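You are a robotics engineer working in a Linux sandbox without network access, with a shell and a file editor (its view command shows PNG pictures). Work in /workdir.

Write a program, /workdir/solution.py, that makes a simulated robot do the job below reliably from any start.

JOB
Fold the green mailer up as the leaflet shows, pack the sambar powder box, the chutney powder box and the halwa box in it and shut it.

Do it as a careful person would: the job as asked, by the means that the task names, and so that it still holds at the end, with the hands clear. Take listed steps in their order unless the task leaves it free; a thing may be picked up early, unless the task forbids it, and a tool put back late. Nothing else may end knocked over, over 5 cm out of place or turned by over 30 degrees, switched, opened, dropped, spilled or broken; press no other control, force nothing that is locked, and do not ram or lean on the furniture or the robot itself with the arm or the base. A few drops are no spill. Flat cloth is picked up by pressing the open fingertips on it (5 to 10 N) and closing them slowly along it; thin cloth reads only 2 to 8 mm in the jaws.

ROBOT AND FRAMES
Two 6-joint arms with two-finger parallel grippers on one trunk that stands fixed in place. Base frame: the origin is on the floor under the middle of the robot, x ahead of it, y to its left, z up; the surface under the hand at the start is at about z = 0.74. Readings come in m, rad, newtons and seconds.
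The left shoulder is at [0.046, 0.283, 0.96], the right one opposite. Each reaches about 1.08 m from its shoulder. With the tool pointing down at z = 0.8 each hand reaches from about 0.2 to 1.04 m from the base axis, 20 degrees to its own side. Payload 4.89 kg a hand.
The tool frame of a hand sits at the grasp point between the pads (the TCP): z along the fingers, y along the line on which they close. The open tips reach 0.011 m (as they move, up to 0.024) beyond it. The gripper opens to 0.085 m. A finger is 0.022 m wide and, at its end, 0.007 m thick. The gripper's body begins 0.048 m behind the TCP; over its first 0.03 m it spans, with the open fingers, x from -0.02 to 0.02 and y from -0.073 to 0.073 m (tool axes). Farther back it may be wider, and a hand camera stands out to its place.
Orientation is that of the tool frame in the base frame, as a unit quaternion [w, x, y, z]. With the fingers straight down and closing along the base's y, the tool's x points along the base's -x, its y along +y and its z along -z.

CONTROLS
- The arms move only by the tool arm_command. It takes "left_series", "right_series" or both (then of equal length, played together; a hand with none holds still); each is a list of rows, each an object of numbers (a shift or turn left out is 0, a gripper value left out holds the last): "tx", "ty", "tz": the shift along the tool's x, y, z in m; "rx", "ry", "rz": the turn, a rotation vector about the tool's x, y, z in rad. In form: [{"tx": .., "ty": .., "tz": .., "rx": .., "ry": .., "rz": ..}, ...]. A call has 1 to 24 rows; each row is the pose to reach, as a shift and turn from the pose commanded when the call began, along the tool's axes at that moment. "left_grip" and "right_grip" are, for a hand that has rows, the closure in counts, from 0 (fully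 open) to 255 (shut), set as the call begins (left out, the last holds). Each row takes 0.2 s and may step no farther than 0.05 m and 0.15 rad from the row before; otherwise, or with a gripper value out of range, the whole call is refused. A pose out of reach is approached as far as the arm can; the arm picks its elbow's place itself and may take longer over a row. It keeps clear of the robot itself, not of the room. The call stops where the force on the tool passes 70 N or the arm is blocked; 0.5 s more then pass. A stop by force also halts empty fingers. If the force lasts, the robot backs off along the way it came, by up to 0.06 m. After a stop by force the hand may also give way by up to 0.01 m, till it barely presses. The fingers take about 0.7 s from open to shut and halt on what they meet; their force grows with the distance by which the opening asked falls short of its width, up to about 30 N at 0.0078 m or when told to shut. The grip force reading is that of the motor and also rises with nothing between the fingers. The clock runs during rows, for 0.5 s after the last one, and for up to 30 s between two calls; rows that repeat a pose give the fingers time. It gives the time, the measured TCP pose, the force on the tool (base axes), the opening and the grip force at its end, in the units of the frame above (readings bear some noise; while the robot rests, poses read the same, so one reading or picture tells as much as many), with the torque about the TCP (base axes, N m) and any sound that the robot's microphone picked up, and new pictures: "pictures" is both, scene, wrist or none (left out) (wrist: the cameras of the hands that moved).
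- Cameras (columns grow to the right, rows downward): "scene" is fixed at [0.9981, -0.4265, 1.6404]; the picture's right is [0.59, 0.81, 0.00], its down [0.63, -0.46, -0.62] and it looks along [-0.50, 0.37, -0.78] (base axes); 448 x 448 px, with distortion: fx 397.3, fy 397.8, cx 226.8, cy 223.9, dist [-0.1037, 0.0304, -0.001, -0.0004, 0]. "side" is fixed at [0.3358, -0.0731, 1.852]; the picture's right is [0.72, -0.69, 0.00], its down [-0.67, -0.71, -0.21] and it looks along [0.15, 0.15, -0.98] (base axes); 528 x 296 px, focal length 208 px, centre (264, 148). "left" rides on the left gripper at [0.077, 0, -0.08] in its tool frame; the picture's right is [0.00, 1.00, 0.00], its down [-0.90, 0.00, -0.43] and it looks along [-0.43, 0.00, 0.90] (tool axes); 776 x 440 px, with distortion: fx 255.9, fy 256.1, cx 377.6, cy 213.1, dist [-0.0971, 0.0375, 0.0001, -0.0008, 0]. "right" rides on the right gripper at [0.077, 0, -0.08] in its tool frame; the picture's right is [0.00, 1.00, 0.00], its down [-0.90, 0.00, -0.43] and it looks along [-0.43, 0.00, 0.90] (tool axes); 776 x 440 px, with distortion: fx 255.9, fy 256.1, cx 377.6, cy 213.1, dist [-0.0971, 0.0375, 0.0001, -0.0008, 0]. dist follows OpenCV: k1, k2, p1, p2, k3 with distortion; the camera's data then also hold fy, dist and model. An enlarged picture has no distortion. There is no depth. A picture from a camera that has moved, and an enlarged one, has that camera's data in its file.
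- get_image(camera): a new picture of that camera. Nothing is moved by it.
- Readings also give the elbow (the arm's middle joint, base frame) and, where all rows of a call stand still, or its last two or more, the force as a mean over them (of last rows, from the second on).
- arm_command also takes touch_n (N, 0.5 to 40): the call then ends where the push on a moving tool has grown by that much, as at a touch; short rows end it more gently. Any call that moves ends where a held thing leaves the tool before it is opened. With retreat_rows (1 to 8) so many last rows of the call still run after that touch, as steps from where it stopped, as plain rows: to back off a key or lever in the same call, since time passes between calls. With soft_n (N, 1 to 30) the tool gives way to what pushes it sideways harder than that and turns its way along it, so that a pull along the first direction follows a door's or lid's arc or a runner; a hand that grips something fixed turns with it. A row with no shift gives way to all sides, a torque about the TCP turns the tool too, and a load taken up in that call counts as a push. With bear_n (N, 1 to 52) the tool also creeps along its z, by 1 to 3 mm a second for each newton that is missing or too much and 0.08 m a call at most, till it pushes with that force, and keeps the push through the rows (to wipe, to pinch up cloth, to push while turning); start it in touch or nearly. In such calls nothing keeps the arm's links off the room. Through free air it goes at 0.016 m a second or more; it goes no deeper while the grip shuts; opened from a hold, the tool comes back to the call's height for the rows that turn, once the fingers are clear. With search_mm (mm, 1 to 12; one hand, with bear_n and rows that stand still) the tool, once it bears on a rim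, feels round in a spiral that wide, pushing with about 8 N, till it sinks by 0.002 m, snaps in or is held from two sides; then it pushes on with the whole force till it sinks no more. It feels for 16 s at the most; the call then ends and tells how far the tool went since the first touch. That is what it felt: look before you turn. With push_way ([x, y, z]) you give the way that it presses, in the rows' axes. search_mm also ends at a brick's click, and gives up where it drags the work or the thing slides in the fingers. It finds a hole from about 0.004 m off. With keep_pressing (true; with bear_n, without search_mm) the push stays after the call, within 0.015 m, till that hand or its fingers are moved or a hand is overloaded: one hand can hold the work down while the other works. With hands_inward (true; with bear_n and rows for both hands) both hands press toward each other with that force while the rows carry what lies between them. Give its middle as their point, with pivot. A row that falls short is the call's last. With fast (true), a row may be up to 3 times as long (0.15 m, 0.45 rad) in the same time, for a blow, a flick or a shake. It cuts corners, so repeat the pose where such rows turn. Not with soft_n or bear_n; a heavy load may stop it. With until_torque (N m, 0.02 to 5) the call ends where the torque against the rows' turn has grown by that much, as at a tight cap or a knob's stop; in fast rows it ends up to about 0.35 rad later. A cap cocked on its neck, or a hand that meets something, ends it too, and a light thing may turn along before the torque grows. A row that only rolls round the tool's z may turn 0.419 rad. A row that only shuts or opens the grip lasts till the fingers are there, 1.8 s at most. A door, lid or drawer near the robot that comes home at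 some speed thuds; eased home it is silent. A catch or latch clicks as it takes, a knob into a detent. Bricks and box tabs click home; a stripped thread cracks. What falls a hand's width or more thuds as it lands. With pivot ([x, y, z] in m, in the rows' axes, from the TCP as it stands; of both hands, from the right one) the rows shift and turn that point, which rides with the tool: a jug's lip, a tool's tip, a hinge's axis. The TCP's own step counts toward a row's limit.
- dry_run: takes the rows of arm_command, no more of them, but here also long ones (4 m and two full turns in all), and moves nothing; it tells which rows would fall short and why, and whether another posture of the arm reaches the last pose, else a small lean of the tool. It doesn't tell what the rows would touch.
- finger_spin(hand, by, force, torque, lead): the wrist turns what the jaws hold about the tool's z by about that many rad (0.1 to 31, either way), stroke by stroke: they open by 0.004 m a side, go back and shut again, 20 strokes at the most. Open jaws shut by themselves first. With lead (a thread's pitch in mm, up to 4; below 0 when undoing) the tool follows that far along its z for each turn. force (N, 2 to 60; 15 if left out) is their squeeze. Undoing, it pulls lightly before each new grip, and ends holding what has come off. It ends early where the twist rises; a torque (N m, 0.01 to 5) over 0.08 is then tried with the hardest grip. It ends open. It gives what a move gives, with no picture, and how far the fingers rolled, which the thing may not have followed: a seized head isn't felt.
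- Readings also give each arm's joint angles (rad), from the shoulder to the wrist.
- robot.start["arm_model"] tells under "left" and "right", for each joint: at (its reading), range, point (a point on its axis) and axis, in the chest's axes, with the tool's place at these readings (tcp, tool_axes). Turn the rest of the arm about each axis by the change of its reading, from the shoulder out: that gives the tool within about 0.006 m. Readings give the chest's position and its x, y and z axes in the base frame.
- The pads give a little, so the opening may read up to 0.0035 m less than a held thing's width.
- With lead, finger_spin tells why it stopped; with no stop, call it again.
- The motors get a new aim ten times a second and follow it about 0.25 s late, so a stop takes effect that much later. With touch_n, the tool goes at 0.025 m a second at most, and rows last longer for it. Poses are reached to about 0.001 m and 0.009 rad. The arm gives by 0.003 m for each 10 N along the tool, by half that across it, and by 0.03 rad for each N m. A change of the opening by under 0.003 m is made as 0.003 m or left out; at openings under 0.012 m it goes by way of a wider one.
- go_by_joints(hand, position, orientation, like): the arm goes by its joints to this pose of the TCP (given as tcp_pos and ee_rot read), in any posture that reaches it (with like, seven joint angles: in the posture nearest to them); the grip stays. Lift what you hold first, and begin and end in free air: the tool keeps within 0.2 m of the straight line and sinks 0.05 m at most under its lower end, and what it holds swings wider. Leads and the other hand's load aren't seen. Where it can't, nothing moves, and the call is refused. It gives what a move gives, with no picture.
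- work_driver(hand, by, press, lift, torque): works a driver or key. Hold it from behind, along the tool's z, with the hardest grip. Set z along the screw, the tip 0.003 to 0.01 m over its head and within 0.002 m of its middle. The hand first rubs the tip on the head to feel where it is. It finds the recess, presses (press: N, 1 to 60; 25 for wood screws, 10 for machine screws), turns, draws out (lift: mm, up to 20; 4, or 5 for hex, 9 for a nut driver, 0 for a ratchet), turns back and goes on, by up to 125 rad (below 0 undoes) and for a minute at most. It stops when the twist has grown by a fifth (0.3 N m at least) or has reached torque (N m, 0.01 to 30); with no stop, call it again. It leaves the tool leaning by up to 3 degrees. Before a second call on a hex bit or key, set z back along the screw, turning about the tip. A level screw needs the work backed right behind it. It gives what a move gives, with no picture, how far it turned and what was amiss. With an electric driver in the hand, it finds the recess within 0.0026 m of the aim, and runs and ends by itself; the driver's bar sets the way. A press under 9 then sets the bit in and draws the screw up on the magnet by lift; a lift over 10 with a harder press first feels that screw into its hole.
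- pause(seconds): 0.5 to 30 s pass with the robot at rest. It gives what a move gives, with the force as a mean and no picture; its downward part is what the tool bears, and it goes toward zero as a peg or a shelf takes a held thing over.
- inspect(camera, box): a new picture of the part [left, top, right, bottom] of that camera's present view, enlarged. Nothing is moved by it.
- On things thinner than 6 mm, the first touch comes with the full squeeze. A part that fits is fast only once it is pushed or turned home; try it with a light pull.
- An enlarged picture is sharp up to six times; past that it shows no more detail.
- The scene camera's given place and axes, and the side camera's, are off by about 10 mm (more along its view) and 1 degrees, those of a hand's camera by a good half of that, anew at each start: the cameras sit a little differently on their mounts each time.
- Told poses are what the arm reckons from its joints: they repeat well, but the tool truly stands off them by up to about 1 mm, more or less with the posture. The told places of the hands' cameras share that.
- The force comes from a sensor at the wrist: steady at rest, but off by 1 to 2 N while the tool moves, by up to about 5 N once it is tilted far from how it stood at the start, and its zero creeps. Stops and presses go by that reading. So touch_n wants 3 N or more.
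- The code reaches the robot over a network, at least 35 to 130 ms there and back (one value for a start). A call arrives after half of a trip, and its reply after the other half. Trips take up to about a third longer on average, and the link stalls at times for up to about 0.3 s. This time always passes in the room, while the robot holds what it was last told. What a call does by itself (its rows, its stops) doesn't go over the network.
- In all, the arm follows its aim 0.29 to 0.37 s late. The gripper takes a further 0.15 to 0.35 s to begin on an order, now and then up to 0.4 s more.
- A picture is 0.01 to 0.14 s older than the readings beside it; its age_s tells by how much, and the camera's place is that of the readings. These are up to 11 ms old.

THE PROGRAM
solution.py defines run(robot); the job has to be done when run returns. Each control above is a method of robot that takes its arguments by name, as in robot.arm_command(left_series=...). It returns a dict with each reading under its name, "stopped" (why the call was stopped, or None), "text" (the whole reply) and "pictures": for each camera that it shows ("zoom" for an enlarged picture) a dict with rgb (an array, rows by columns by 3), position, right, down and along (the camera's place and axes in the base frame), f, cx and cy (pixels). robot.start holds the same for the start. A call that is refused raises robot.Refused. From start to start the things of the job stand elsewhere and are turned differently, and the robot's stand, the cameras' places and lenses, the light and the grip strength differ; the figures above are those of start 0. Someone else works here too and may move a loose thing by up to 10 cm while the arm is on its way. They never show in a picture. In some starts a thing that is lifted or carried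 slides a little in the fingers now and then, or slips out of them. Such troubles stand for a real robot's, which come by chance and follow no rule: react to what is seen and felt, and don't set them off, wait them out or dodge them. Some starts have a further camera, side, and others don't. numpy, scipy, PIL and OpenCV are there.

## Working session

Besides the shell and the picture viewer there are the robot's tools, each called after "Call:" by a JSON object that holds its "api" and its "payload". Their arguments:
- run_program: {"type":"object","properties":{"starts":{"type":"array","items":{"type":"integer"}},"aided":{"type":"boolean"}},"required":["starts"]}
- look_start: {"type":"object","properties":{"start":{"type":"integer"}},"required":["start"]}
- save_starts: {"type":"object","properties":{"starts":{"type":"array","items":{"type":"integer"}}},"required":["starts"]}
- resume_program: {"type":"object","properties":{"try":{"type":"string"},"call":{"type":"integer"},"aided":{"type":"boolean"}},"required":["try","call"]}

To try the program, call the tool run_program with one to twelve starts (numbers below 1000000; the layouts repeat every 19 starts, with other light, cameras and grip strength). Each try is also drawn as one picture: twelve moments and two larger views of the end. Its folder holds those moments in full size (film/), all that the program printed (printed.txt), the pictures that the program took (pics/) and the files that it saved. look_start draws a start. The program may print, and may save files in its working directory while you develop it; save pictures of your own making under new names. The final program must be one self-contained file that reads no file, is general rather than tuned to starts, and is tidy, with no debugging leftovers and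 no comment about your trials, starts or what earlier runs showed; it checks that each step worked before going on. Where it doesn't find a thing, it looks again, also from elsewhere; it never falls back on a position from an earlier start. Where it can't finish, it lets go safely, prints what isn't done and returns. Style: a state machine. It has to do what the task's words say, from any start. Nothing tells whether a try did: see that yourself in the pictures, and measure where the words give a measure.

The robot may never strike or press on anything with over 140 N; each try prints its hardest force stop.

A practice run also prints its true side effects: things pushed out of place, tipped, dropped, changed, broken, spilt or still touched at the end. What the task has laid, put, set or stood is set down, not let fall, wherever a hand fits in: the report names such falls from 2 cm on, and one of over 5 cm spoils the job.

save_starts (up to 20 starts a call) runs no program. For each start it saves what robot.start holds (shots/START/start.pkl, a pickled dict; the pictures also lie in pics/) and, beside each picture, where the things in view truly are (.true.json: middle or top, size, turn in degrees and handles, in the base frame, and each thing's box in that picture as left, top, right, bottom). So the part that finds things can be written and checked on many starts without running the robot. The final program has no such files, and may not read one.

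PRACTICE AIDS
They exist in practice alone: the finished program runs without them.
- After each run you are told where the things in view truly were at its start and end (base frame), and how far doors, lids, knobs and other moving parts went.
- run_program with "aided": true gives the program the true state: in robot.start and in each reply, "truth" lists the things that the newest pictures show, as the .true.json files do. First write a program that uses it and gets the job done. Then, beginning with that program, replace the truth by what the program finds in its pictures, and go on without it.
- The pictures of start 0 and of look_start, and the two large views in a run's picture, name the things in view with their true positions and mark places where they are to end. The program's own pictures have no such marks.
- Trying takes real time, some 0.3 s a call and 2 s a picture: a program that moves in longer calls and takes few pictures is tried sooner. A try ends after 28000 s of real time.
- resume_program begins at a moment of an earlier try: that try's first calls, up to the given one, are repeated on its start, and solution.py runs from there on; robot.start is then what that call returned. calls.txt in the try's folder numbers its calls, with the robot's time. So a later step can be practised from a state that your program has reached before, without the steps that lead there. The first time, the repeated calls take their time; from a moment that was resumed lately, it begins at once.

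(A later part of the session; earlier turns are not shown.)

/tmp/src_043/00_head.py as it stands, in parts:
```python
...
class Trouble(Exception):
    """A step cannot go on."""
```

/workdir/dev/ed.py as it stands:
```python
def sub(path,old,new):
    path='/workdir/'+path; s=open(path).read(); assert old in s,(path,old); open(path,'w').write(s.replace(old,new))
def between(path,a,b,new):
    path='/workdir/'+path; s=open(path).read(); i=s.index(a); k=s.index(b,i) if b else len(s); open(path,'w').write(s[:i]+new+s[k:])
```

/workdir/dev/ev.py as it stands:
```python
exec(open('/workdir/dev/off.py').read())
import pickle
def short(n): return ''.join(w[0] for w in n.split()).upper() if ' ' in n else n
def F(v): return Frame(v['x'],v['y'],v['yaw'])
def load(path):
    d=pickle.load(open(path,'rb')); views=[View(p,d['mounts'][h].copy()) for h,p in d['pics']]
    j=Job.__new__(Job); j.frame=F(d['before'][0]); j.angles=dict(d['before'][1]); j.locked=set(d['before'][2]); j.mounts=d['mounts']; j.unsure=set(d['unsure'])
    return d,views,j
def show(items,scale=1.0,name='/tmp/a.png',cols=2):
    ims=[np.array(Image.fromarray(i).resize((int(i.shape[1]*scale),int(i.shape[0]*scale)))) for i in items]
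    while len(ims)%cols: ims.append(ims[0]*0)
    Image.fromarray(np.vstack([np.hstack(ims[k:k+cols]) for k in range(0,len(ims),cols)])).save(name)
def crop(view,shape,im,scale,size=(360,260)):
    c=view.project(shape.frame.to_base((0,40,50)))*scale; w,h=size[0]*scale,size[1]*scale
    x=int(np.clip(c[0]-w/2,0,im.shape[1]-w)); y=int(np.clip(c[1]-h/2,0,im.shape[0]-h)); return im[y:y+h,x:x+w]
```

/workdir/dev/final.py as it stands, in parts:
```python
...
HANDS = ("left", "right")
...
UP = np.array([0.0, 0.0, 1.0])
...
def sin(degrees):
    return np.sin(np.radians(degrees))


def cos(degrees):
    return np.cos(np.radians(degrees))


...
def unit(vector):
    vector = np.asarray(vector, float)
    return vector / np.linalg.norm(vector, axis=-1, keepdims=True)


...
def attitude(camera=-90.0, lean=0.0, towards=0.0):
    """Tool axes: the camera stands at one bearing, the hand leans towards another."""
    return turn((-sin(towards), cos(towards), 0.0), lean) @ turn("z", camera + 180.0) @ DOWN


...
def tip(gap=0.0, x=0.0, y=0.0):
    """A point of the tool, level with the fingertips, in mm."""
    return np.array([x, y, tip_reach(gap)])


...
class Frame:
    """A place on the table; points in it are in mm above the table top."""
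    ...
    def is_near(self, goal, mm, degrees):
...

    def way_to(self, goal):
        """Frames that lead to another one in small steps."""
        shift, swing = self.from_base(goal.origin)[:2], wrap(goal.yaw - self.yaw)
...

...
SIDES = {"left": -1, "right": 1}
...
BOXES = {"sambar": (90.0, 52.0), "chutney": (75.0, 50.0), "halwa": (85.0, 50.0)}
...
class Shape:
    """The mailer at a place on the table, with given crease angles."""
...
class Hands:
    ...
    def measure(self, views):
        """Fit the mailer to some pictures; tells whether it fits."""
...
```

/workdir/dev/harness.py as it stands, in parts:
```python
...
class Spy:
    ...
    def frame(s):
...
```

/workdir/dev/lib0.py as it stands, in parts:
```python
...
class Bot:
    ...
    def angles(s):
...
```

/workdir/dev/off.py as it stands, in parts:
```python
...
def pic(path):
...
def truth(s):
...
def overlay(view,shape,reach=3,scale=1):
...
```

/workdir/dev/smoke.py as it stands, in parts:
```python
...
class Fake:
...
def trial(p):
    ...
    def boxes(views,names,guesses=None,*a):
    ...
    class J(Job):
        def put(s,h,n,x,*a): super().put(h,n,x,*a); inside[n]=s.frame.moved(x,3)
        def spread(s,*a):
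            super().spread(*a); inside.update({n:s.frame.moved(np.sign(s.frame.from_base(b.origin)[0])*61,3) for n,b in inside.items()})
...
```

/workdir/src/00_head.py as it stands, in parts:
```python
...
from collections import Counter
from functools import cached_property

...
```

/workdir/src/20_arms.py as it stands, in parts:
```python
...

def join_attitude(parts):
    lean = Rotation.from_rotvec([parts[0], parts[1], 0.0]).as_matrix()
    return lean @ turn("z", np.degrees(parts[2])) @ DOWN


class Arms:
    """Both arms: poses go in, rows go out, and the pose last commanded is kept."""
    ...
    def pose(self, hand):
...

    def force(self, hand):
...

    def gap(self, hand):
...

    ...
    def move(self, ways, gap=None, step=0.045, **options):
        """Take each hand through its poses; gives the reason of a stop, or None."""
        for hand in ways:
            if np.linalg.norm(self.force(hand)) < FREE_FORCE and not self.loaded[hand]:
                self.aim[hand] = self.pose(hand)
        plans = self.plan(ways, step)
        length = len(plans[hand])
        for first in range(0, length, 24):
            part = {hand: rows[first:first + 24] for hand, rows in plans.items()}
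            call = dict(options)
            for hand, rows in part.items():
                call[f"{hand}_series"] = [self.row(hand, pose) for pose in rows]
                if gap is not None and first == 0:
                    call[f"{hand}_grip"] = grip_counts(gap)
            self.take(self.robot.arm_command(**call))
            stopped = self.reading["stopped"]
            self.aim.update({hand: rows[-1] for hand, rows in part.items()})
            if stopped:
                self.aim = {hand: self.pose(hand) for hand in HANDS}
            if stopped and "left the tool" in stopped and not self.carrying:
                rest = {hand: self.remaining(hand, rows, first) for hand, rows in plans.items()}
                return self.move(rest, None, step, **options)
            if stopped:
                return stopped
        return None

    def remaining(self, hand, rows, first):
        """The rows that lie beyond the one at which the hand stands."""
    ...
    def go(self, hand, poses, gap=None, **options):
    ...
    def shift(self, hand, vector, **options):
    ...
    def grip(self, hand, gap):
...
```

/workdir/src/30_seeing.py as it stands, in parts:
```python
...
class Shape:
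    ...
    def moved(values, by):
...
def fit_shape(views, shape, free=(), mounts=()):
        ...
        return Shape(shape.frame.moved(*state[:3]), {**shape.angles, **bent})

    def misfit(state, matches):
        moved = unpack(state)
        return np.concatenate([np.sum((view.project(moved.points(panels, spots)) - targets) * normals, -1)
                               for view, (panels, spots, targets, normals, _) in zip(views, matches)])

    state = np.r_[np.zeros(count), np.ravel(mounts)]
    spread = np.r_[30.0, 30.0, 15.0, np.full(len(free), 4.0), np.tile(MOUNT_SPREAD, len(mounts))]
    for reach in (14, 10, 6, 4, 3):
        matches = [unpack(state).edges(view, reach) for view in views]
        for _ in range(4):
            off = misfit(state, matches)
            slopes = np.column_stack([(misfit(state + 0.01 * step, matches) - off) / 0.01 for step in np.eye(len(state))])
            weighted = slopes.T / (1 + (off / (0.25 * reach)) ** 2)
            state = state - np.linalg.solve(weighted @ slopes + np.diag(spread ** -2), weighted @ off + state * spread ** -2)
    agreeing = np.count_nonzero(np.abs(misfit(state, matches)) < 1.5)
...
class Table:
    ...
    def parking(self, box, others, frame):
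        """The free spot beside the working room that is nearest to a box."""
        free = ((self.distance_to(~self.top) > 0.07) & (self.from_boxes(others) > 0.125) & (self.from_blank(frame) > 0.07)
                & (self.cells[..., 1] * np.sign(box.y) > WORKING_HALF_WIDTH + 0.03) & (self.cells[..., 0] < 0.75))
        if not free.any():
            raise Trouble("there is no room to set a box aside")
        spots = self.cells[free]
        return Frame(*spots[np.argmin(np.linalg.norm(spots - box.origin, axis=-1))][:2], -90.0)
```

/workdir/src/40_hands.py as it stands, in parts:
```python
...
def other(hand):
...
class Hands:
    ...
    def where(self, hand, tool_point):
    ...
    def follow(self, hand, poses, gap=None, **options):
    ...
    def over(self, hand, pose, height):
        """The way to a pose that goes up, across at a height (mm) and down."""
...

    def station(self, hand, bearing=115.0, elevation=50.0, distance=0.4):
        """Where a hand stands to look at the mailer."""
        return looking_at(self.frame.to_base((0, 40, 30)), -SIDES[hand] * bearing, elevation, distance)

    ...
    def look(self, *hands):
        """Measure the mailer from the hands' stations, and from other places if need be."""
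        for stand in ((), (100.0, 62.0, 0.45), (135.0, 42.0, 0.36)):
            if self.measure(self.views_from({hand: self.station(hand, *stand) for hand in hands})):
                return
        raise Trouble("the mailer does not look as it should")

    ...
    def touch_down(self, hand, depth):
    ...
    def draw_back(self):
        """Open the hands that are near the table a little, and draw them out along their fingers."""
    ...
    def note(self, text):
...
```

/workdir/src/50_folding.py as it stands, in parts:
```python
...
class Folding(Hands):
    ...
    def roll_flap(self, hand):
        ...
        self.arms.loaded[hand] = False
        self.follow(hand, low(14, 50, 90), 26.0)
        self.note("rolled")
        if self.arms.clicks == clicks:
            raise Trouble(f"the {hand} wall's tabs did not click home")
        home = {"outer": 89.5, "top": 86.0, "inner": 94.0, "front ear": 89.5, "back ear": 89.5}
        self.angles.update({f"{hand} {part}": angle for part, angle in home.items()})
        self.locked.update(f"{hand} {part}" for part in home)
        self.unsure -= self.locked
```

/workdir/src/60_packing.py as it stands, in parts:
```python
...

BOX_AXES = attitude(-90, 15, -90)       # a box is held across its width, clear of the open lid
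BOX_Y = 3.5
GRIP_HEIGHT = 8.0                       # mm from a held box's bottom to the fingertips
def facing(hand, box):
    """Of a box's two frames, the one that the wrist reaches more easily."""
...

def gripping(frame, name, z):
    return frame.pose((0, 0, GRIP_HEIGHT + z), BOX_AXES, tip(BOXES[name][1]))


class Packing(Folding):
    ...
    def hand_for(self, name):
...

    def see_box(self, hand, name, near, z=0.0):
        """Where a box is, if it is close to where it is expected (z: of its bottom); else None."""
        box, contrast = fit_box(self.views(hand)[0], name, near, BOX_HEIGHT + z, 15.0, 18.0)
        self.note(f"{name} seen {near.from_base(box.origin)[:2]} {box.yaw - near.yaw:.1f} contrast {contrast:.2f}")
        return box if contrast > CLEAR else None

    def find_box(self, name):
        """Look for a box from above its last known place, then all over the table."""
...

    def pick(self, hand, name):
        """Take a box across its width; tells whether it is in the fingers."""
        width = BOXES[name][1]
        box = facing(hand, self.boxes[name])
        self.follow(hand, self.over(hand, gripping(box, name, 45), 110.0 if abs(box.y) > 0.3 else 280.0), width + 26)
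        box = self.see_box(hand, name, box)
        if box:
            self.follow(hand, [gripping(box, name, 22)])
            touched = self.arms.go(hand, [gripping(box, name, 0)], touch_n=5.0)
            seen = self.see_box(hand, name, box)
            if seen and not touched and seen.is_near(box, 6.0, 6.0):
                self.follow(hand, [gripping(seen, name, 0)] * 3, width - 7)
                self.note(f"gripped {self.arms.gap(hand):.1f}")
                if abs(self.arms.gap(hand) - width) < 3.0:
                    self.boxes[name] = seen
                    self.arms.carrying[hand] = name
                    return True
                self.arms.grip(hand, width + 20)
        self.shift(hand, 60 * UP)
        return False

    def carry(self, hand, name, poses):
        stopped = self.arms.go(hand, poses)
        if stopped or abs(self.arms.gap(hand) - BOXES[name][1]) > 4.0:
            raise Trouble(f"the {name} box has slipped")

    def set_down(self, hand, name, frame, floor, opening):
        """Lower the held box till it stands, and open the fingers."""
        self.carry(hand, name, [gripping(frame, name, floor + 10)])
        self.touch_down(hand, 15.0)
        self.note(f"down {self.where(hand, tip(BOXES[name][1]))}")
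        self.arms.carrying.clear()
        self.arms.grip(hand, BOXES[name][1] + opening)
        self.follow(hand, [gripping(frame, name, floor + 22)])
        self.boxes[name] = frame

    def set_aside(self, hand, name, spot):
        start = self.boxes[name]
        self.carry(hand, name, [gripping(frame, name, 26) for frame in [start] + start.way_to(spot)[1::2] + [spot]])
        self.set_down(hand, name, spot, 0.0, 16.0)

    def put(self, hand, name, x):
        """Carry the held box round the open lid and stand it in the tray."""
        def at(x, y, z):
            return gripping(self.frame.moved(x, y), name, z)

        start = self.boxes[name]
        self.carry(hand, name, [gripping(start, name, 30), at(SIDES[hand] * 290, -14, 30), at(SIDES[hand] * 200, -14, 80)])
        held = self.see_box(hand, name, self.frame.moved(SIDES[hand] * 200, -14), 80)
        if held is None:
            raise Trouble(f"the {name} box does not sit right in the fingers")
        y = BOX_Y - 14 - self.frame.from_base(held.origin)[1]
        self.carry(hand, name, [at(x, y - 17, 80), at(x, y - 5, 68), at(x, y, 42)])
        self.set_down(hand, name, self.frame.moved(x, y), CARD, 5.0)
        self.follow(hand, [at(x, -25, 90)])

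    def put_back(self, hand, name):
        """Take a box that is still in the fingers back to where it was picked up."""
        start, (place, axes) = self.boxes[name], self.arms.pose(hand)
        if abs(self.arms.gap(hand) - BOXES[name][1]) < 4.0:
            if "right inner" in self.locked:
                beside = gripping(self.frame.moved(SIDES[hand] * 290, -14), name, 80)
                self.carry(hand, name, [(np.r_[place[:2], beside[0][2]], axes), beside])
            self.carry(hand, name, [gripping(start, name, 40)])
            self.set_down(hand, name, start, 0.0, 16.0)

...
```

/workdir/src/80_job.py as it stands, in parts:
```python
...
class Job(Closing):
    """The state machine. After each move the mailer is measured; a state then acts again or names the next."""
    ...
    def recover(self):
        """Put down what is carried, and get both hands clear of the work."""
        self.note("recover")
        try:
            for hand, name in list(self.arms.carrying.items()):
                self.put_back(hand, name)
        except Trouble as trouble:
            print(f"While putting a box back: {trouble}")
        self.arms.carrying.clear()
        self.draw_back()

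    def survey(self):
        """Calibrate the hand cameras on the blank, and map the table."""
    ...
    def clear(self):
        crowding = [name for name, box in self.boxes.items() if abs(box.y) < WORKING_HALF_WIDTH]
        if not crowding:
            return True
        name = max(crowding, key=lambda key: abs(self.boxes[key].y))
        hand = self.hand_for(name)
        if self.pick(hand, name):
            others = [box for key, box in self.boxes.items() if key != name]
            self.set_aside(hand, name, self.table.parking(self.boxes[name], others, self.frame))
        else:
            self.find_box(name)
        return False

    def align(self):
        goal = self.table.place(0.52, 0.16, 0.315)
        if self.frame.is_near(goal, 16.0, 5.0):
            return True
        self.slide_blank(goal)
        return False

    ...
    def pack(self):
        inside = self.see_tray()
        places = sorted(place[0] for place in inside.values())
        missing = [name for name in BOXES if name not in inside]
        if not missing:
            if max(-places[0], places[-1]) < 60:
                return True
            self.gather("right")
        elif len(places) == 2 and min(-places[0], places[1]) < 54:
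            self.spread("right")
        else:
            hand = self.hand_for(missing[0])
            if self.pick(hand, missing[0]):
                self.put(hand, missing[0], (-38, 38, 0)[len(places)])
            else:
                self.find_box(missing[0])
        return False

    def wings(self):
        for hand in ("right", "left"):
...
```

```bash
cd /workdir; for s in 1 3 5; do echo "--- $s"; cut -d'|' -f1 runs/045_start$s/log.txt | cut -c1-150 | head -22; done; echo; grep -E "look|tray|While|!!|SHORT|jj|click|sambar \[" runs/045_start0/log.txt | cut -d'|' -f1 | cut -c1-170
```

```text
--- 1
== survey at call 0, 0 s
[12] surveyed 0.96 near 0.290 far 0.790 turning 0.545 
== clear at call 12, 13 s
[15] sambar seen [ 3.7 -1.2] 0.0 contrast 0.48 
[19] sambar seen [-0.5  2.3] -0.5 contrast 0.36 
[20] gripped 51.9 
  jj call 21 left [-0.426, 0.094, 0.0, 2.772, 3.082, 1.417, -0.618]
  jj call 22 left [-0.452, 0.103, 0.0, 2.773, 3.11, 1.454, -0.443]
  jj call 23 left [-0.45, 0.166, 0.0, 2.78, 3.182, 1.456, -0.433]
  ~~ call 23 left hand out of reach, approached as far as the arm can: row 1 (row 1: the arm would meet the robot's body; short by 0.006 m and 0.0 rad
  SHORT call 23 left 6 mm 0 deg [-0.45, 0.166, 0.0, 2.78, 3.182, 1.456, -0.433]
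  jj call 24 left [-0.45, 0.166, 0.0, 2.78, 3.182, 1.456, -0.433]
  ~~ call 24 left hand out of reach, approached as far as the arm can: row 1 (row 1: the arm would meet the robot's body; short by 0.021 m and 0.0 rad
  SHORT call 24 left 21 mm 0 deg [-0.45, 0.166, 0.0, 2.78, 3.182, 1.456, -0.433]
While setting the boxes aside: the left hand felt nothing under it
[24] recover 
[27] down [-364.8  -37.3    7.4] 
[35] look2  q0.90 0.419 -0.127 -93 err[-1.5  1.1] 0.1 
== clear at call 35, 55 s
[38] sambar seen [ 3.  -2.4] 0.0 contrast 0.41 
[42] sambar seen [0.1 2.5] -0.5 contrast 0.30 
[43] gripped 51.9 
--- 3
== survey at call 0, 0 s
[12] surveyed 0.96 near 0.240 far 0.780 turning 0.515 
== clear at call 12, 14 s
[15] sambar seen [-2.2 -2. ] -0.5 contrast 0.29 
[19] sambar seen [ 0.  -5.9] -0.5 contrast 0.27 
[20] gripped 52.0 
[23] down [  67.7 -247.3    8.5] 
[29] look2  q0.97 0.470 0.148 165 err[-0.5 -1. ] 0.1 
== clear at call 29, 42 s
[32] chutney seen [-1.8 -2.5] -0.5 contrast 0.60 
[36] chutney seen [-0.1 -2.2] 0.0 contrast 0.30 
[37] gripped 50.0 
[40] down [ -97.2 -292.4    9.1] 
[46] look2  q0.97 0.470 0.148 165 err[-0.8 -0.9] 0.1 
== clear at call 46, 64 s
[49] halwa seen [ 0.  -1.1] 0.0 contrast 0.71 
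[53] halwa seen [ 0.2 -0.6] 0.0 contrast 0.48 
[54] gripped 50.0 
  jj call 55 right [0.246, 0.079, 0.0, 2.786, 3.084, 1.712, 0.562]
  ~~ call 55 right hand out of reach, approached as far as the arm can: row 3 (row 3: the arm would meet the robot's body; short by 0.028 m and 0.052 
  SHORT call 55 right 158 mm 19 deg [0.246, 0.079, 0.0, 2.786, 3.084, 1.712, 0.562]
  jj call 56 right [0.246, 0.08, 0.0, 2.786, 3.086, 1.712, 0.562]
--- 5
== survey at call 0, 0 s
[12] surveyed 0.96 near 0.240 far 0.745 turning 0.489 
== clear at call 12, 13 s
  jj call 13 right [-0.356, -0.243, 0.0, 2.779, 2.766, 1.454, -0.475]
  ~~ call 13 right hand out of reach, approached as far as the arm can: row 8 (row 8: the arm would meet the robot's body; short by 0.024 m and 0.0 ra
  SHORT call 13 right 25 mm 0 deg [-0.356, -0.243, 0.0, 2.779, 2.766, 1.454, -0.475]
[15] halwa seen [-1.7 -0.8] 0.0 contrast 0.97 
  jj call 16 right [-0.354, -0.243, 0.0, 2.78, 2.766, 1.454, -0.473]
  ~~ call 16 right hand out of reach, approached as far as the arm can: row 1 (row 1: the arm would meet the robot's body; short by 0.024 m and 0.0 ra
  SHORT call 16 right 48 mm 0 deg [-0.354, -0.243, 0.0, 2.78, 2.766, 1.454, -0.473]
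  jj call 17 right [-0.354, -0.243, 0.0, 2.78, 2.766, 1.454, -0.473]
  ~~ call 17 right hand out of reach, approached as far as the arm can: row 1 (row 1: the arm would meet the robot's body; short by 0.035 m and 0.0 ra
  SHORT call 17 right 70 mm 0 deg [-0.354, -0.243, 0.0, 2.78, 2.766, 1.454, -0.473]
[19] halwa seen [0. 0.] 0.0 contrast 0.98 
  jj call 20 right [-0.354, -0.243, 0.0, 2.78, 2.766, 1.454, -0.473]
  ~~ call 20 right hand out of reach, approached as far as the arm can: row 1 (row 1: the arm would meet the robot's body; short by 0.035 m and 0.0 ra
  SHORT call 20 right 70 mm 0 deg [-0.354, -0.243, 0.0, 2.78, 2.766, 1.454, -0.473]
[20] gripped 43.2 
  jj call 21 right [-0.354, -0.243, 0.0, 2.78, 2.766, 1.454, -0.473]
  ~~ call 21 right hand out of reach, approached as far as the arm can: row 1 (row 1: the arm would meet the robot's body; short by 0.035 m and 0.0 ra
  SHORT call 21 right 70 mm 0 deg [-0.354, -0.243, 0.0, 2.78, 2.766, 1.454, -0.473]
  jj call 22 right [-0.354, -0.243, 0.0, 2.78, 2.766, 1.454, -0.473]

[29] look2  q0.96 0.574 -0.161 -21 err[-0.2  0.7] 0.1 
  SHORT call 43 left 4 mm 0 deg [0.363, 0.115, 0.0, 1.876, 2.349, 1.239, -0.707]
[46] look2  q0.97 0.574 -0.161 -21 err[-0.1  0.6] 0.1 
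[63] look2  q0.97 0.574 -0.161 -21 err[-0.1  0.8] 0.1 
[73] look2  q0.99 0.536 -0.056 -57 err[-0.6  0.3] 0.1 
[82] look2  q1.00 0.518 -0.015 -89 err[-0.7 -0.5] 0.1 
[88] look1  q1.00 0.518 -0.016 -89 err[-1.3 -1.3] 0.0 
[95] look1  q1.00 0.519 -0.015 -89 err[-1.2 -0.7] 0.1 front=26
[106] look2  q0.92 0.518 -0.015 -89 err[-1.   0.1] 0.1 front=91(85)
[116] look2  q0.93 0.472 -0.000 -90 err[-0.9 -0.2] 0.1 front=90(85)
[123] look1  q0.92 0.471 -0.000 -90 err[-0.7  0.8] 0.1 front=90(85)
[133] look2  q0.90 0.470 0.001 -90 err[-0.6 -0.1] 0.2 front=90(85) tuck=24?
[140] look1  q0.89 0.470 0.000 -90 err[-1.1  0.5] -0.0 front=90(85) tuck=23?
[153] look2  q0.67 0.469 0.000 -91 err[-0.9 -0.1] 0.1 back=83? lid=5(3) front=90? tuck=24
[159] look1  q0.59 0.474 0.001 -91 err[-0.2 -2.8] 0.8 back=82 lid=3 front=90 tuck=25
[173] look2  q0.79 0.471 0.001 -91 err[-0.6 -0.1] 0.2 back=76? lid=5(3) front=85? tuck=23 RBE=86 RFE=91
[179] look1  q0.54 0.473 -0.001 -91 err[-1.8 -1.5] 0.2 back=76 lid=4 front=90 tuck=23 RBE=85 RFE=91
[193] look2  q0.85 0.472 -0.001 -91 err[-0.7 -0.5] 0.2 back=77? lid=3 front=85? tuck=24 RBE=86 RFE=91 LBE=91(89) LFE=92(90)
[199] look1  q0.80 0.472 -0.000 -91 err[-0.6 -0.1] 0.3 back=76 lid=3 front=88 tuck=25? RBE=85 RFE=90 LBE=89 LFE=92(90)
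  ~~ call 215 heard: click, click
[223] look2  q0.70 0.472 -0.001 -91 err[-1.  -0.4] 0.1 back=87? lid=3 front=88? tuck=24 LBE=91(89) LFE=91(89)
[229] look1  q0.75 0.473 -0.002 -91 err[-2.1 -0.4] 0.2 back=87 lid=4 front=85(90) tuck=24 LBE=89? LFE=90
  ~~ call 242 heard: click, click
[250] look2  q0.70 0.479 -0.001 -91 err[-1.2 -7.2] -0.0 back=95? lid=-2(3) front=87? tuck=23
[254] tray [] 
    sambar [-404.9  -48.7   10. ] 1 t0 chutney [-407.3   80.3   10. ] 1 t0 halwa [409.9 -28.6  10. ] 1 t0
[275] look2  q0.70 0.475 -0.001 -91 err[-1.  -2.9] 0.1 back=91? lid=1(3) front=90? tuck=24
[279] tray [('sambar', array([-37.1,   3.8]), 0)] 
    sambar [-37.7   4.1  13. ] 0 t0 chutney [-407.2   84.6   10. ] 1 t0 halwa [409.9 -25.   10. ] 1 t0
[300] look2  q0.69 0.476 -0.001 -91 err[-1.2 -3.4] 0.2 back=91? lid=1(3) front=90? tuck=24
[304] tray [('sambar', array([-37.1,   3.8]), 0), ('chutney', array([38. ,  0.8]), 0)] 
    sambar [-38.    3.5  13. ] 0 t0 chutney [37.   0.9 13. ] 0 t0 halwa [409.6 -25.5  10. ] 1 t0
[314] look2  q0.70 0.476 -0.001 -91 err[-1. -4.] 0.2 back=92? lid=0(3) front=89? tuck=24
[318] tray [('sambar', array([-66.5,   3.1]), 0), ('chutney', array([67. , -0.1]), -1)] 
    sambar [-67.8   3.4  13. ] -1 t0 chutney [66.2  0.8 13. ] -1 t0 halwa [409.8 -26.1  10. ] 1 t0
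[339] look2  q0.69 0.476 -0.001 -91 err[-1.  -3.5] 0.2 back=92? lid=1(3) front=90? tuck=24
[343] tray [('sambar', array([-68.5,   3.3]), 0), ('chutney', array([68.4, -0.1]), -2), ('halwa', array([0.3, 4.6]), 0)] 
    sambar [-68.9   3.9  13. ] -1 t0 chutney [68.2  0.4 13. ] -1 t0 halwa [ 0.1  5.1 13. ] 0 t0
[357] look2  q0.74 0.479 -0.000 -91 err[-1.  -5.6] 0.0 back=93? lid=-1(3) front=89? tuck=24
[361] tray [('sambar', array([-54.4,   1.5]), 0), ('chutney', array([62.4, -1.4]), -1), ('halwa', array([0.3, 3. ]), 0)] 
    sambar [-55.4   1.3  13. ] 0 t0 chutney [61.7 -1.6 13. ] -1 t0 halwa [-0.4  3.3 13. ] 0 t0
[375] look2  q0.70 0.477 -0.000 -91 err[-1.2 -2.9] -0.0 back=91? lid=1(3) front=91? tuck=24
[379] tray [('sambar', array([-47.1,   3.7]), 1), ('chutney', array([54. ,  2.1]), 1), ('halwa', array([2.9, 6.1]), 2)] 
    sambar [-49.2   4.2  13. ] 1 t0 chutney [52.9  2.1 13. ] 0 t0 halwa [ 1.8  6.1 13. ] 1 t0
[385] look1  q0.74 0.481 0.001 -91 err[ 0.3 -4. ] 0.3 back=93(90) lid=-1(3) front=90 tuck=24?
[395] look2  q0.70 0.484 -0.000 -91 err[-0.9 -7.2] 0.2 back=95? lid=-5(1) front=88? tuck=24 RW=93
[402] look1  q0.84 0.470 -0.001 -90 err[-1.8  0.2] 0.2 back=89 lid=2 front=88(90) tuck=25? RW=90(92)
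[412] look2  q0.71 0.473 0.000 -90 err[-1.  -3.5] 0.2 back=93? lid=-3(1) front=84? tuck=25 RW=93 LW=97(95)
[420] look2  q0.74 0.476 -0.000 -90 err[-1.3 -5.9] 0.0 back=93? lid=-2(2) front=88? tuck=64 RW=93 LW=97(95)
[432] look2  q0.83 0.466 -0.001 -89 err[-1.1 -1.8] -0.1 back=91? lid=76 front=91? tuck=98? RW=96(92) LW=99(95)
[440] look2  q0.71 0.469 -0.001 -89 err[-1.2 -4.7] -0.1 back=94? lid=98(91) front=88? tuck=89? RW=96(92) LW=99(95)
```

```bash
cd /workdir && cat > /tmp/k.py <<'E'
exec(open('/workdir/dev/ev.py').read())
st=pickle.load(open('/workdir/shots/1/start.pkl','rb')); m=st['arm_model']
for h in ('left',):
    print({k:(v if k!='joints' else '') for k,v in m[h].items()} if isinstance(m[h],dict) else m[h])
    for q in m[h].get('joints',[]): print(q)
for s in range(19):
    t=truth(s); print(s,[(n[0],round(t[n]['centre'][0],2),round(t[n]['centre'][1],2)) for n in BOXES if n in t],end='; ')
E
python /tmp/k.py; cat > /tmp/e1.py <<'E'
exec(open('/workdir/dev/ev.py').read())
ims=[]
for n in (250,159,179):
    d,views,j=load(f'/workdir/runs/045_start0/look{n}.pkl')
    sh=Shape(F(d['tf']),{**j.angles,**d['ang']})
    j.measure(views); s=Shape(j.frame,j.angles)
    ims+=[crop(v,sh,overlay(v,s,3,2),2) for v in views]
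show(ims)
E
python /tmp/e1.py
```

```text
{'at': [0.25011, 0.38816, 0.0, 1.51303, 1.90189, 1.57027, 0.25045], 'range': [[-2.96706, 2.96706], [-1.65806, 1.95477], [0.0, 0.0], [0.03491, 2.86234], [-1.15192, 4.76475], [-2.96706, 2.96706], [-3.05433, 3.05433]], 'point': [[0.06, 0.42, 0.0], [0.0258, 0.2863, 0.0], [0.0258, 0.2863, 0.0], [0.2141, 0.3734, 0.3934], [0.5734, 0.2816, 0.2662], [0.542, 0.1585, 0.2662], [0.6389, 0.1337, 0.1662]], 'axis': [[0.0, 0.0, -1.0], [0.2476, 0.9689, 0.0], [0.0, 0.0, 0.0], [0.2476, 0.9689, 0.0], [-0.2476, -0.9689, 0.0], [0.9689, -0.2476, 0.0006], [-0.0004, 0.0006, 1.0]], 'slides': [False, False, False, False, False, False, False], 'tcp': [0.6389, 0.1336, 0.0242], 'tool_axes': [[-1.0, -0.0003, -0.0004], [-0.0003, 1.0, -0.0006], [0.0004, -0.0006, -1.0]]}
0 [('s', 0.44, 0.34), ('c', 0.56, 0.18), ('h', 0.45, -0.35)]; 1 [('s', 0.41, 0.24), ('c', 0.57, 0.17), ('h', 0.54, -0.47)]; 2 [('s', 0.34, 0.33), ('c', 0.63, 0.34), ('h', 0.43, -0.35)]; 3 [('s', 0.47, 0.34), ('c', 0.64, 0.33), ('h', 0.33, -0.23)]; 4 [('s', 0.4, 0.42), ('c', 0.7, 0.5), ('h', 0.46, -0.2)]; 5 [('s', 0.53, 0.44), ('c', 0.54, 0.32), ('h', 0.38, -0.36)]; 6 [('s', 0.41, 0.26), ('c', 0.42, 0.4), ('h', 0.34, -0.44)]; 7 [('s', 0.45, 0.3), ('c', 0.63, 0.39), ('h', 0.41, -0.33)]; 8 [('s', 0.49, 0.3), ('c', 0.64, 0.32), ('h', 0.65, -0.41)]; 9 [('s', 0.63, 0.42), ('c', 0.41, 0.32), ('h', 0.5, -0.31)]; 10 [('s', 0.46, 0.5), ('c', 0.82, 0.44), ('h', 0.51, -0.13)]; 11 [('s', 0.52, 0.26), ('c', 0.54, 0.38), ('h', 0.47, -0.32)]; 12 [('s', 0.44, 0.38), ('c', 0.59, 0.39), ('h', 0.59, -0.39)]; 13 [('s', 0.59, 0.39), ('c', 0.55, 0.53), ('h', 0.58, -0.35)]; 14 [('s', 0.38, 0.27), ('c', 0.63, 0.19), ('h', 0.38, -0.38)]; 15 [('s', 0.58, 0.36), ('c', 0.38, 0.42), ('h', 0.58, -0.24)]; 16 [('s', 0.44, 0.36),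 ('c', 0.76, 0.12), ('h', 0.56, -0.4)]; 17 [('s', 0.66, 0.19), ('c', 0.61, 0.36), ('h', 0.37, -0.31)]; 18 [('s', 0.48, 0.26), ('c', 0.69, 0.19), ('h', 0.44, -0.5)]; 
```

View /tmp/a.png

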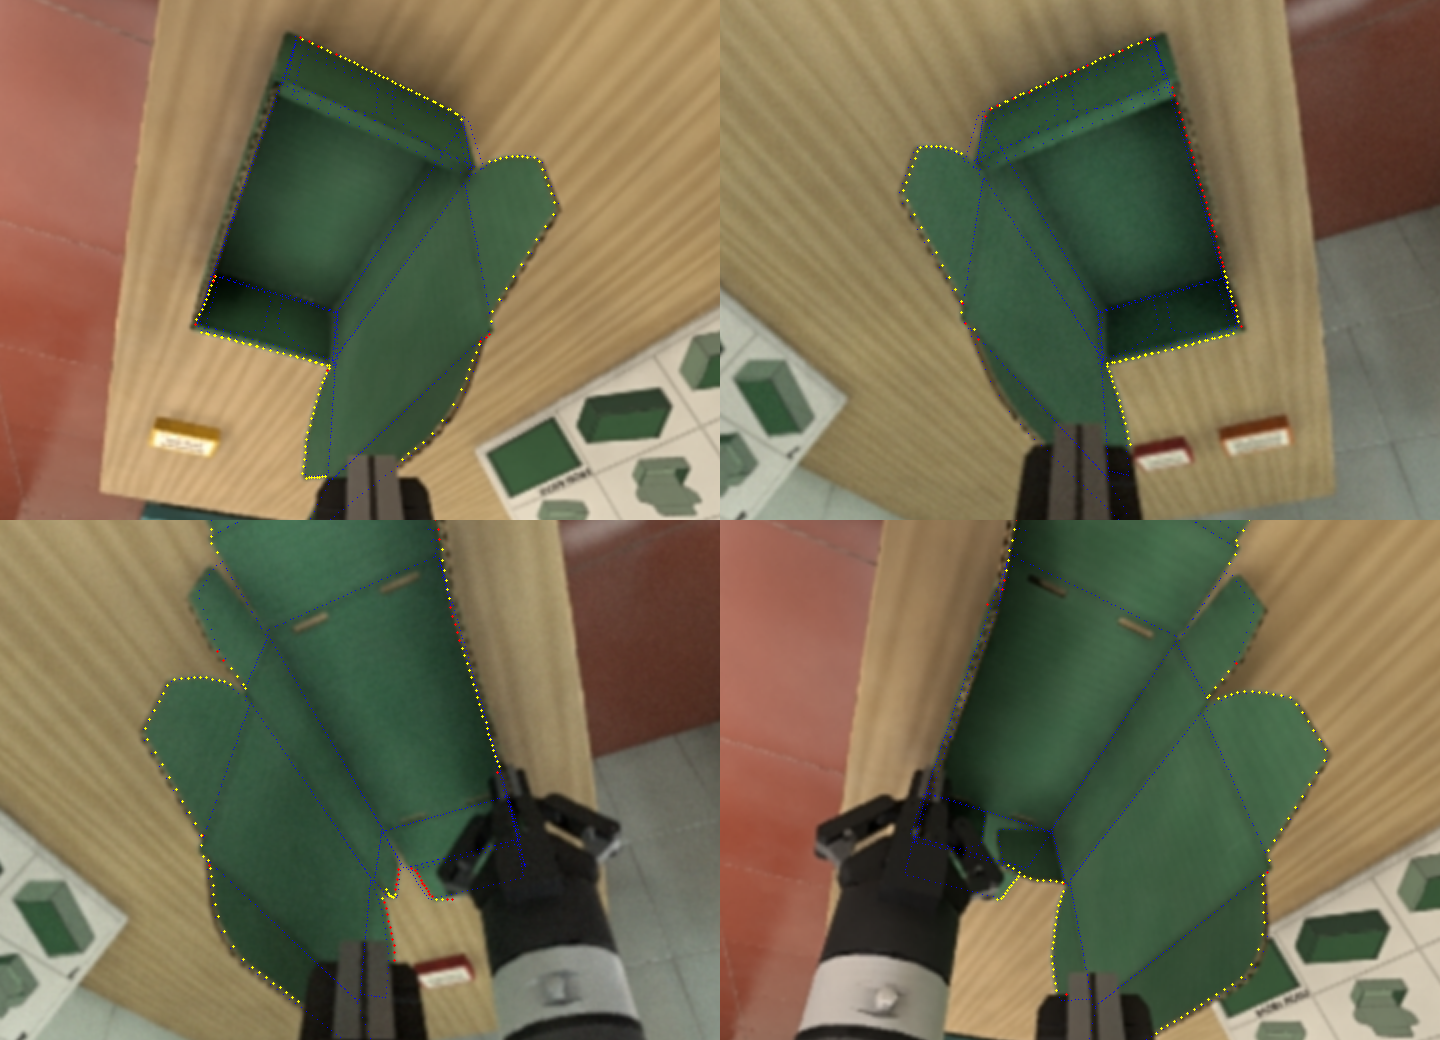

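```bash
cd /workdir && rm -f solution.py && python - <<'E'
exec(open('dev/ed.py').read())
sub('src/20_arms.py','''def join_attitude(parts):''','''def arm_span(hand, pose):
    """The distance from shoulder to wrist that a pose takes; the elbow folds no closer than 0.15 m."""
    place, axes = pose
    wrist = place - 0.242 * axes[:, 2] - (0.06, -0.42 * SIDES[hand], 0.96)
    bearing = np.arctan2(wrist[1], wrist[0]) - SIDES[hand] * np.arcsin(min(0.134 / np.hypot(*wrist[:2]), 1.0))
    across = np.array([-np.sin(bearing), np.cos(bearing), 0.0])
    return np.linalg.norm(wrist - (wrist @ across) * across - 0.1 * unit(np.cross(axes[:, 2], across)))


def join_attitude(parts):''')
sub('src/20_arms.py','''            if stopped:
                return stopped
        return None
''','''            if stopped:
                return stopped
            if any(map(self.falls_short, ways)):
                self.aim = {hand: self.pose(hand) for hand in HANDS}
                raise Trouble("a pose is out of reach")
        return None

    def falls_short(self, hand):
        return np.linalg.norm(self.pose(hand)[0] - self.aim[hand][0]) > 0.015 + np.linalg.norm(self.force(hand)) / 1200
''')
sub('src/40_hands.py','bearing=115.0, elevation=50.0, distance=0.4)','bearing=130.0, elevation=50.0, distance=0.43)')
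sub('src/40_hands.py','((), (100.0, 62.0, 0.45), (135.0, 42.0, 0.36))','((), (105.0, 58.0, 0.45), (145.0, 60.0, 0.4))')
sub('src/50_folding.py','''        self.unsure -= self.locked
''','''        self.unsure -= self.locked
        if f"{other(hand)} inner" in self.locked:
            self.angles.update(front=89.5, back=89.5)
            self.locked.update(("front", "back"))
''')
sub('src/30_seeing.py','np.full(len(free), 4.0)','np.full(len(free), 2.0)')
sub('src/30_seeing.py','''& (self.cells[..., 0] < 0.75))''','''& (np.abs(self.cells[..., 0] - 0.6) < 0.16))''')
s=open('src/60_packing.py').read()
s=s.replace('''BOX_AXES = attitude(-90, 15, -90)       # a box is held across its width, clear of the open lid
''','''TRAY_LEAN = 15.0                        # degrees by which a hand in the tray leans away from the open lid
TRAY_AXES = attitude(-90, TRAY_LEAN, -90)
''').replace('''def gripping(frame, name, z):
    return frame.pose((0, 0, GRIP_HEIGHT + z), BOX_AXES, tip(BOXES[name][1]))
''','''def gripping(frame, name, z, lean=TRAY_LEAN):
    """The pose of a hand that holds a box across its width, z above the table."""
    return frame.pose((0, 0, GRIP_HEIGHT + z), attitude(-90, lean, -90), tip(BOXES[name][1]))
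''').replace('BOX_AXES','TRAY_AXES')
open('src/60_packing.py','w').write(s)
sub('src/60_packing.py','''    def see_box(self''','''    def lean_for(self, hand, name):
        """The lean with which a hand reaches a box without folding the arm too far."""
        box = facing(hand, self.boxes[name])
        room = {lean: min(arm_span(hand, gripping(box, name, 0, lean)), 0.175) for lean in (TRAY_LEAN, 0.0, -12.0, 24.0, -24.0)}
        return max(room, key=room.get)

    def see_box(self''')
between('src/60_packing.py','    def pick(self, hand, name):','    def put(self','''    def pick(self, hand, name):
        """Take a box across its width; tells whether it is in the fingers."""
        width, lean = BOXES[name][1], self.lean_for(hand, name)
        box = facing(hand, self.boxes[name])
        self.follow(hand, self.over(hand, gripping(box, name, 45, lean), 110.0 if abs(box.y) > 0.3 else 280.0), width + 26)
        box = self.see_box(hand, name, box)
        if box:
            self.follow(hand, [gripping(box, name, 22, lean)])
            touched = self.arms.go(hand, [gripping(box, name, 0, lean)], touch_n=5.0)
            seen = self.see_box(hand, name, box)
            if seen and not touched and seen.is_near(box, 9.0, 6.0):
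                self.follow(hand, [gripping(seen, name, 0, lean)] * 3, width - 7)
                self.note(f"gripped {self.arms.gap(hand):.1f} lean {lean}")
                if abs(self.arms.gap(hand) - width) < 3.0:
                    self.boxes[name] = seen
                    self.arms.carrying[hand] = name, lean
                    return True
                self.arms.grip(hand, width + 20)
        self.shift(hand, 60 * UP)
        return False

    def holding(self, hand, frame, z):
        name, lean = self.arms.carrying[hand]
        return gripping(frame, name, z, lean)

    def holds_box(self, hand):
        return abs(self.arms.gap(hand) - BOXES[self.arms.carrying[hand][0]][1]) < 4.0

    def carry(self, hand, poses):
        if self.arms.go(hand, poses) or not self.holds_box(hand):
            raise Trouble("a box has slipped")

    def set_down(self, hand, frame, floor, opening):
        """Lower the held box till it stands, and open the fingers."""
        self.carry(hand, [self.holding(hand, frame, floor + 10)])
        self.touch_down(hand, 15.0)
        name, lean = self.arms.carrying.pop(hand)
        self.note(f"down {self.where(hand, tip(BOXES[name][1]))}")
        self.arms.grip(hand, BOXES[name][1] + opening)
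        self.follow(hand, [gripping(frame, name, floor + 22, lean)])
        self.boxes[name] = frame

    def set_aside(self, name):
        """Move a box to a free spot beside the working room, from which it is easily taken."""
        hand, others = self.hand_for(name), [box for key, box in self.boxes.items() if key != name]
        spot = self.table.parking(self.boxes[name], others, self.frame)
        if not self.pick(hand, name):
            self.find_box(name)
            return
        start = self.boxes[name]
        self.carry(hand, [self.holding(hand, frame, 26) for frame in [start] + start.way_to(spot)[1::2] + [spot]])
        self.set_down(hand, spot, 0.0, 16.0)

''')
sub('src/60_packing.py','self.carry(hand, name, ','self.carry(hand, ')
sub('src/60_packing.py','self.set_down(hand, name, ','self.set_down(hand, ')
between('src/60_packing.py','    def put_back(','    def spread(','''    def put_back(self, hand):
        """Take a box that is still in the fingers back to where it was picked up."""
        start, (place, axes) = self.boxes[self.arms.carrying[hand][0]], self.arms.pose(hand)
        if abs(place[1]) < 0.29 and self.locked:
            beside = self.holding(hand, self.frame.moved(SIDES[hand] * 290, -14), 80)
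            self.carry(hand, [(np.r_[place[:2], beside[0][2]], axes), beside])
        self.carry(hand, [self.holding(hand, start, 30)])
        self.set_down(hand, start, 0.0, 16.0)

''')
sub('src/80_job.py','''            for hand, name in list(self.arms.carrying.items()):
                self.put_back(hand, name)
''','''            for hand in filter(self.holds_box, list(self.arms.carrying)):
                self.put_back(hand)
''')
sub('src/80_job.py','''        self.arms.carrying.clear()
        self.draw_back()
''','''        self.arms.carrying.clear()
        with suppress(Trouble):
            self.draw_back()
''')
sub('src/00_head.py','from functools','from contextlib import suppress\nfrom functools')
between('src/80_job.py','        if not crowding:','    def align(','''        if crowding:
            self.set_aside(max(crowding, key=lambda name: abs(self.boxes[name].y)))
        return not crowding

''')
sub('src/80_job.py','''        else:
            hand = self.hand_for(missing[0])
            if self.pick(hand, missing[0]):
                self.put(hand, missing[0], (-38, 38, 0)[len(places)])
            else:
                self.find_box(missing[0])
        return False
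''','''        else:
            name, hand = missing[0], self.hand_for(missing[0])
            if self.lean_for(hand, name) != TRAY_LEAN:
                self.set_aside(name)
            elif self.pick(hand, name):
                self.put(hand, name, (-38, 38, 0)[len(places)])
            else:
                self.find_box(name)
        return False
''')
E
cat > /tmp/k.py <<'E'
exec(open('/workdir/dev/ev.py').read())
st=pickle.load(open('/workdir/shots/1/start.pkl','rb')); a=Arms.__new__(Arms); a.reading=st
for h in HANDS: q=st[h+'_joint angles'][3]; print(arm_span(h,a.pose(h)), np.sqrt(.425**2+.392**2+2*.425*.392*np.cos(q)))
print(arm_span('right',gripping(facing('right',Frame(.378,-.364,-172-90)),'halwa',69)))
for s in range(19):
    t=truth(s); j=Job.__new__(Job); j.boxes={n:Frame(*t[n]['centre'][:2],t[n]['yaw']+90) for n in BOXES}
    o=[]
    for n,b in j.boxes.items():
        h='left' if b.y>0 else 'right'; l=j.lean_for(h,n); o.append((l,round(arm_span(h,gripping(facing(h,b),n,0,l)),2)))
    if any(x[0]!=15 for x in o): print(s,[(a,float(b)) for a,b in o])
E
python /tmp/k.py; python dev/smoke.py; dev/mk.sh t4
```

```text
0.5946441516724974 0.5945889474297532
0.4474756209006259 0.44776563266021935
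0.14849849101384274
2 [(-12.0, 0.21), (15.0, 0.42), (15.0, 0.18)]
3 [(15.0, 0.24), (15.0, 0.41), (0.0, 0.21)]
5 [(15.0, 0.38), (15.0, 0.37), (0.0, 0.2)]
6 [(15.0, 0.2), (15.0, 0.2), (-12.0, 0.21)]
7 [(15.0, 0.24), (15.0, 0.41), (0.0, 0.24)]
9 [(15.0, 0.39), (0.0, 0.24), (15.0, 0.32)]
17 [(15.0, 0.51), (15.0, 0.38), (0.0, 0.21)]
1519 lines; longest 137
The mailer is folded, packed and shut.
428 calls 607 s
The mailer is folded, packed and shut. | The mailer is folded, packed and shut. | The mailer is folded, packed and shut. | The mailer is folded, packed and shut. | The mailer is folded, packed and shut. | The mailer is folded, packed and shut. | 
```

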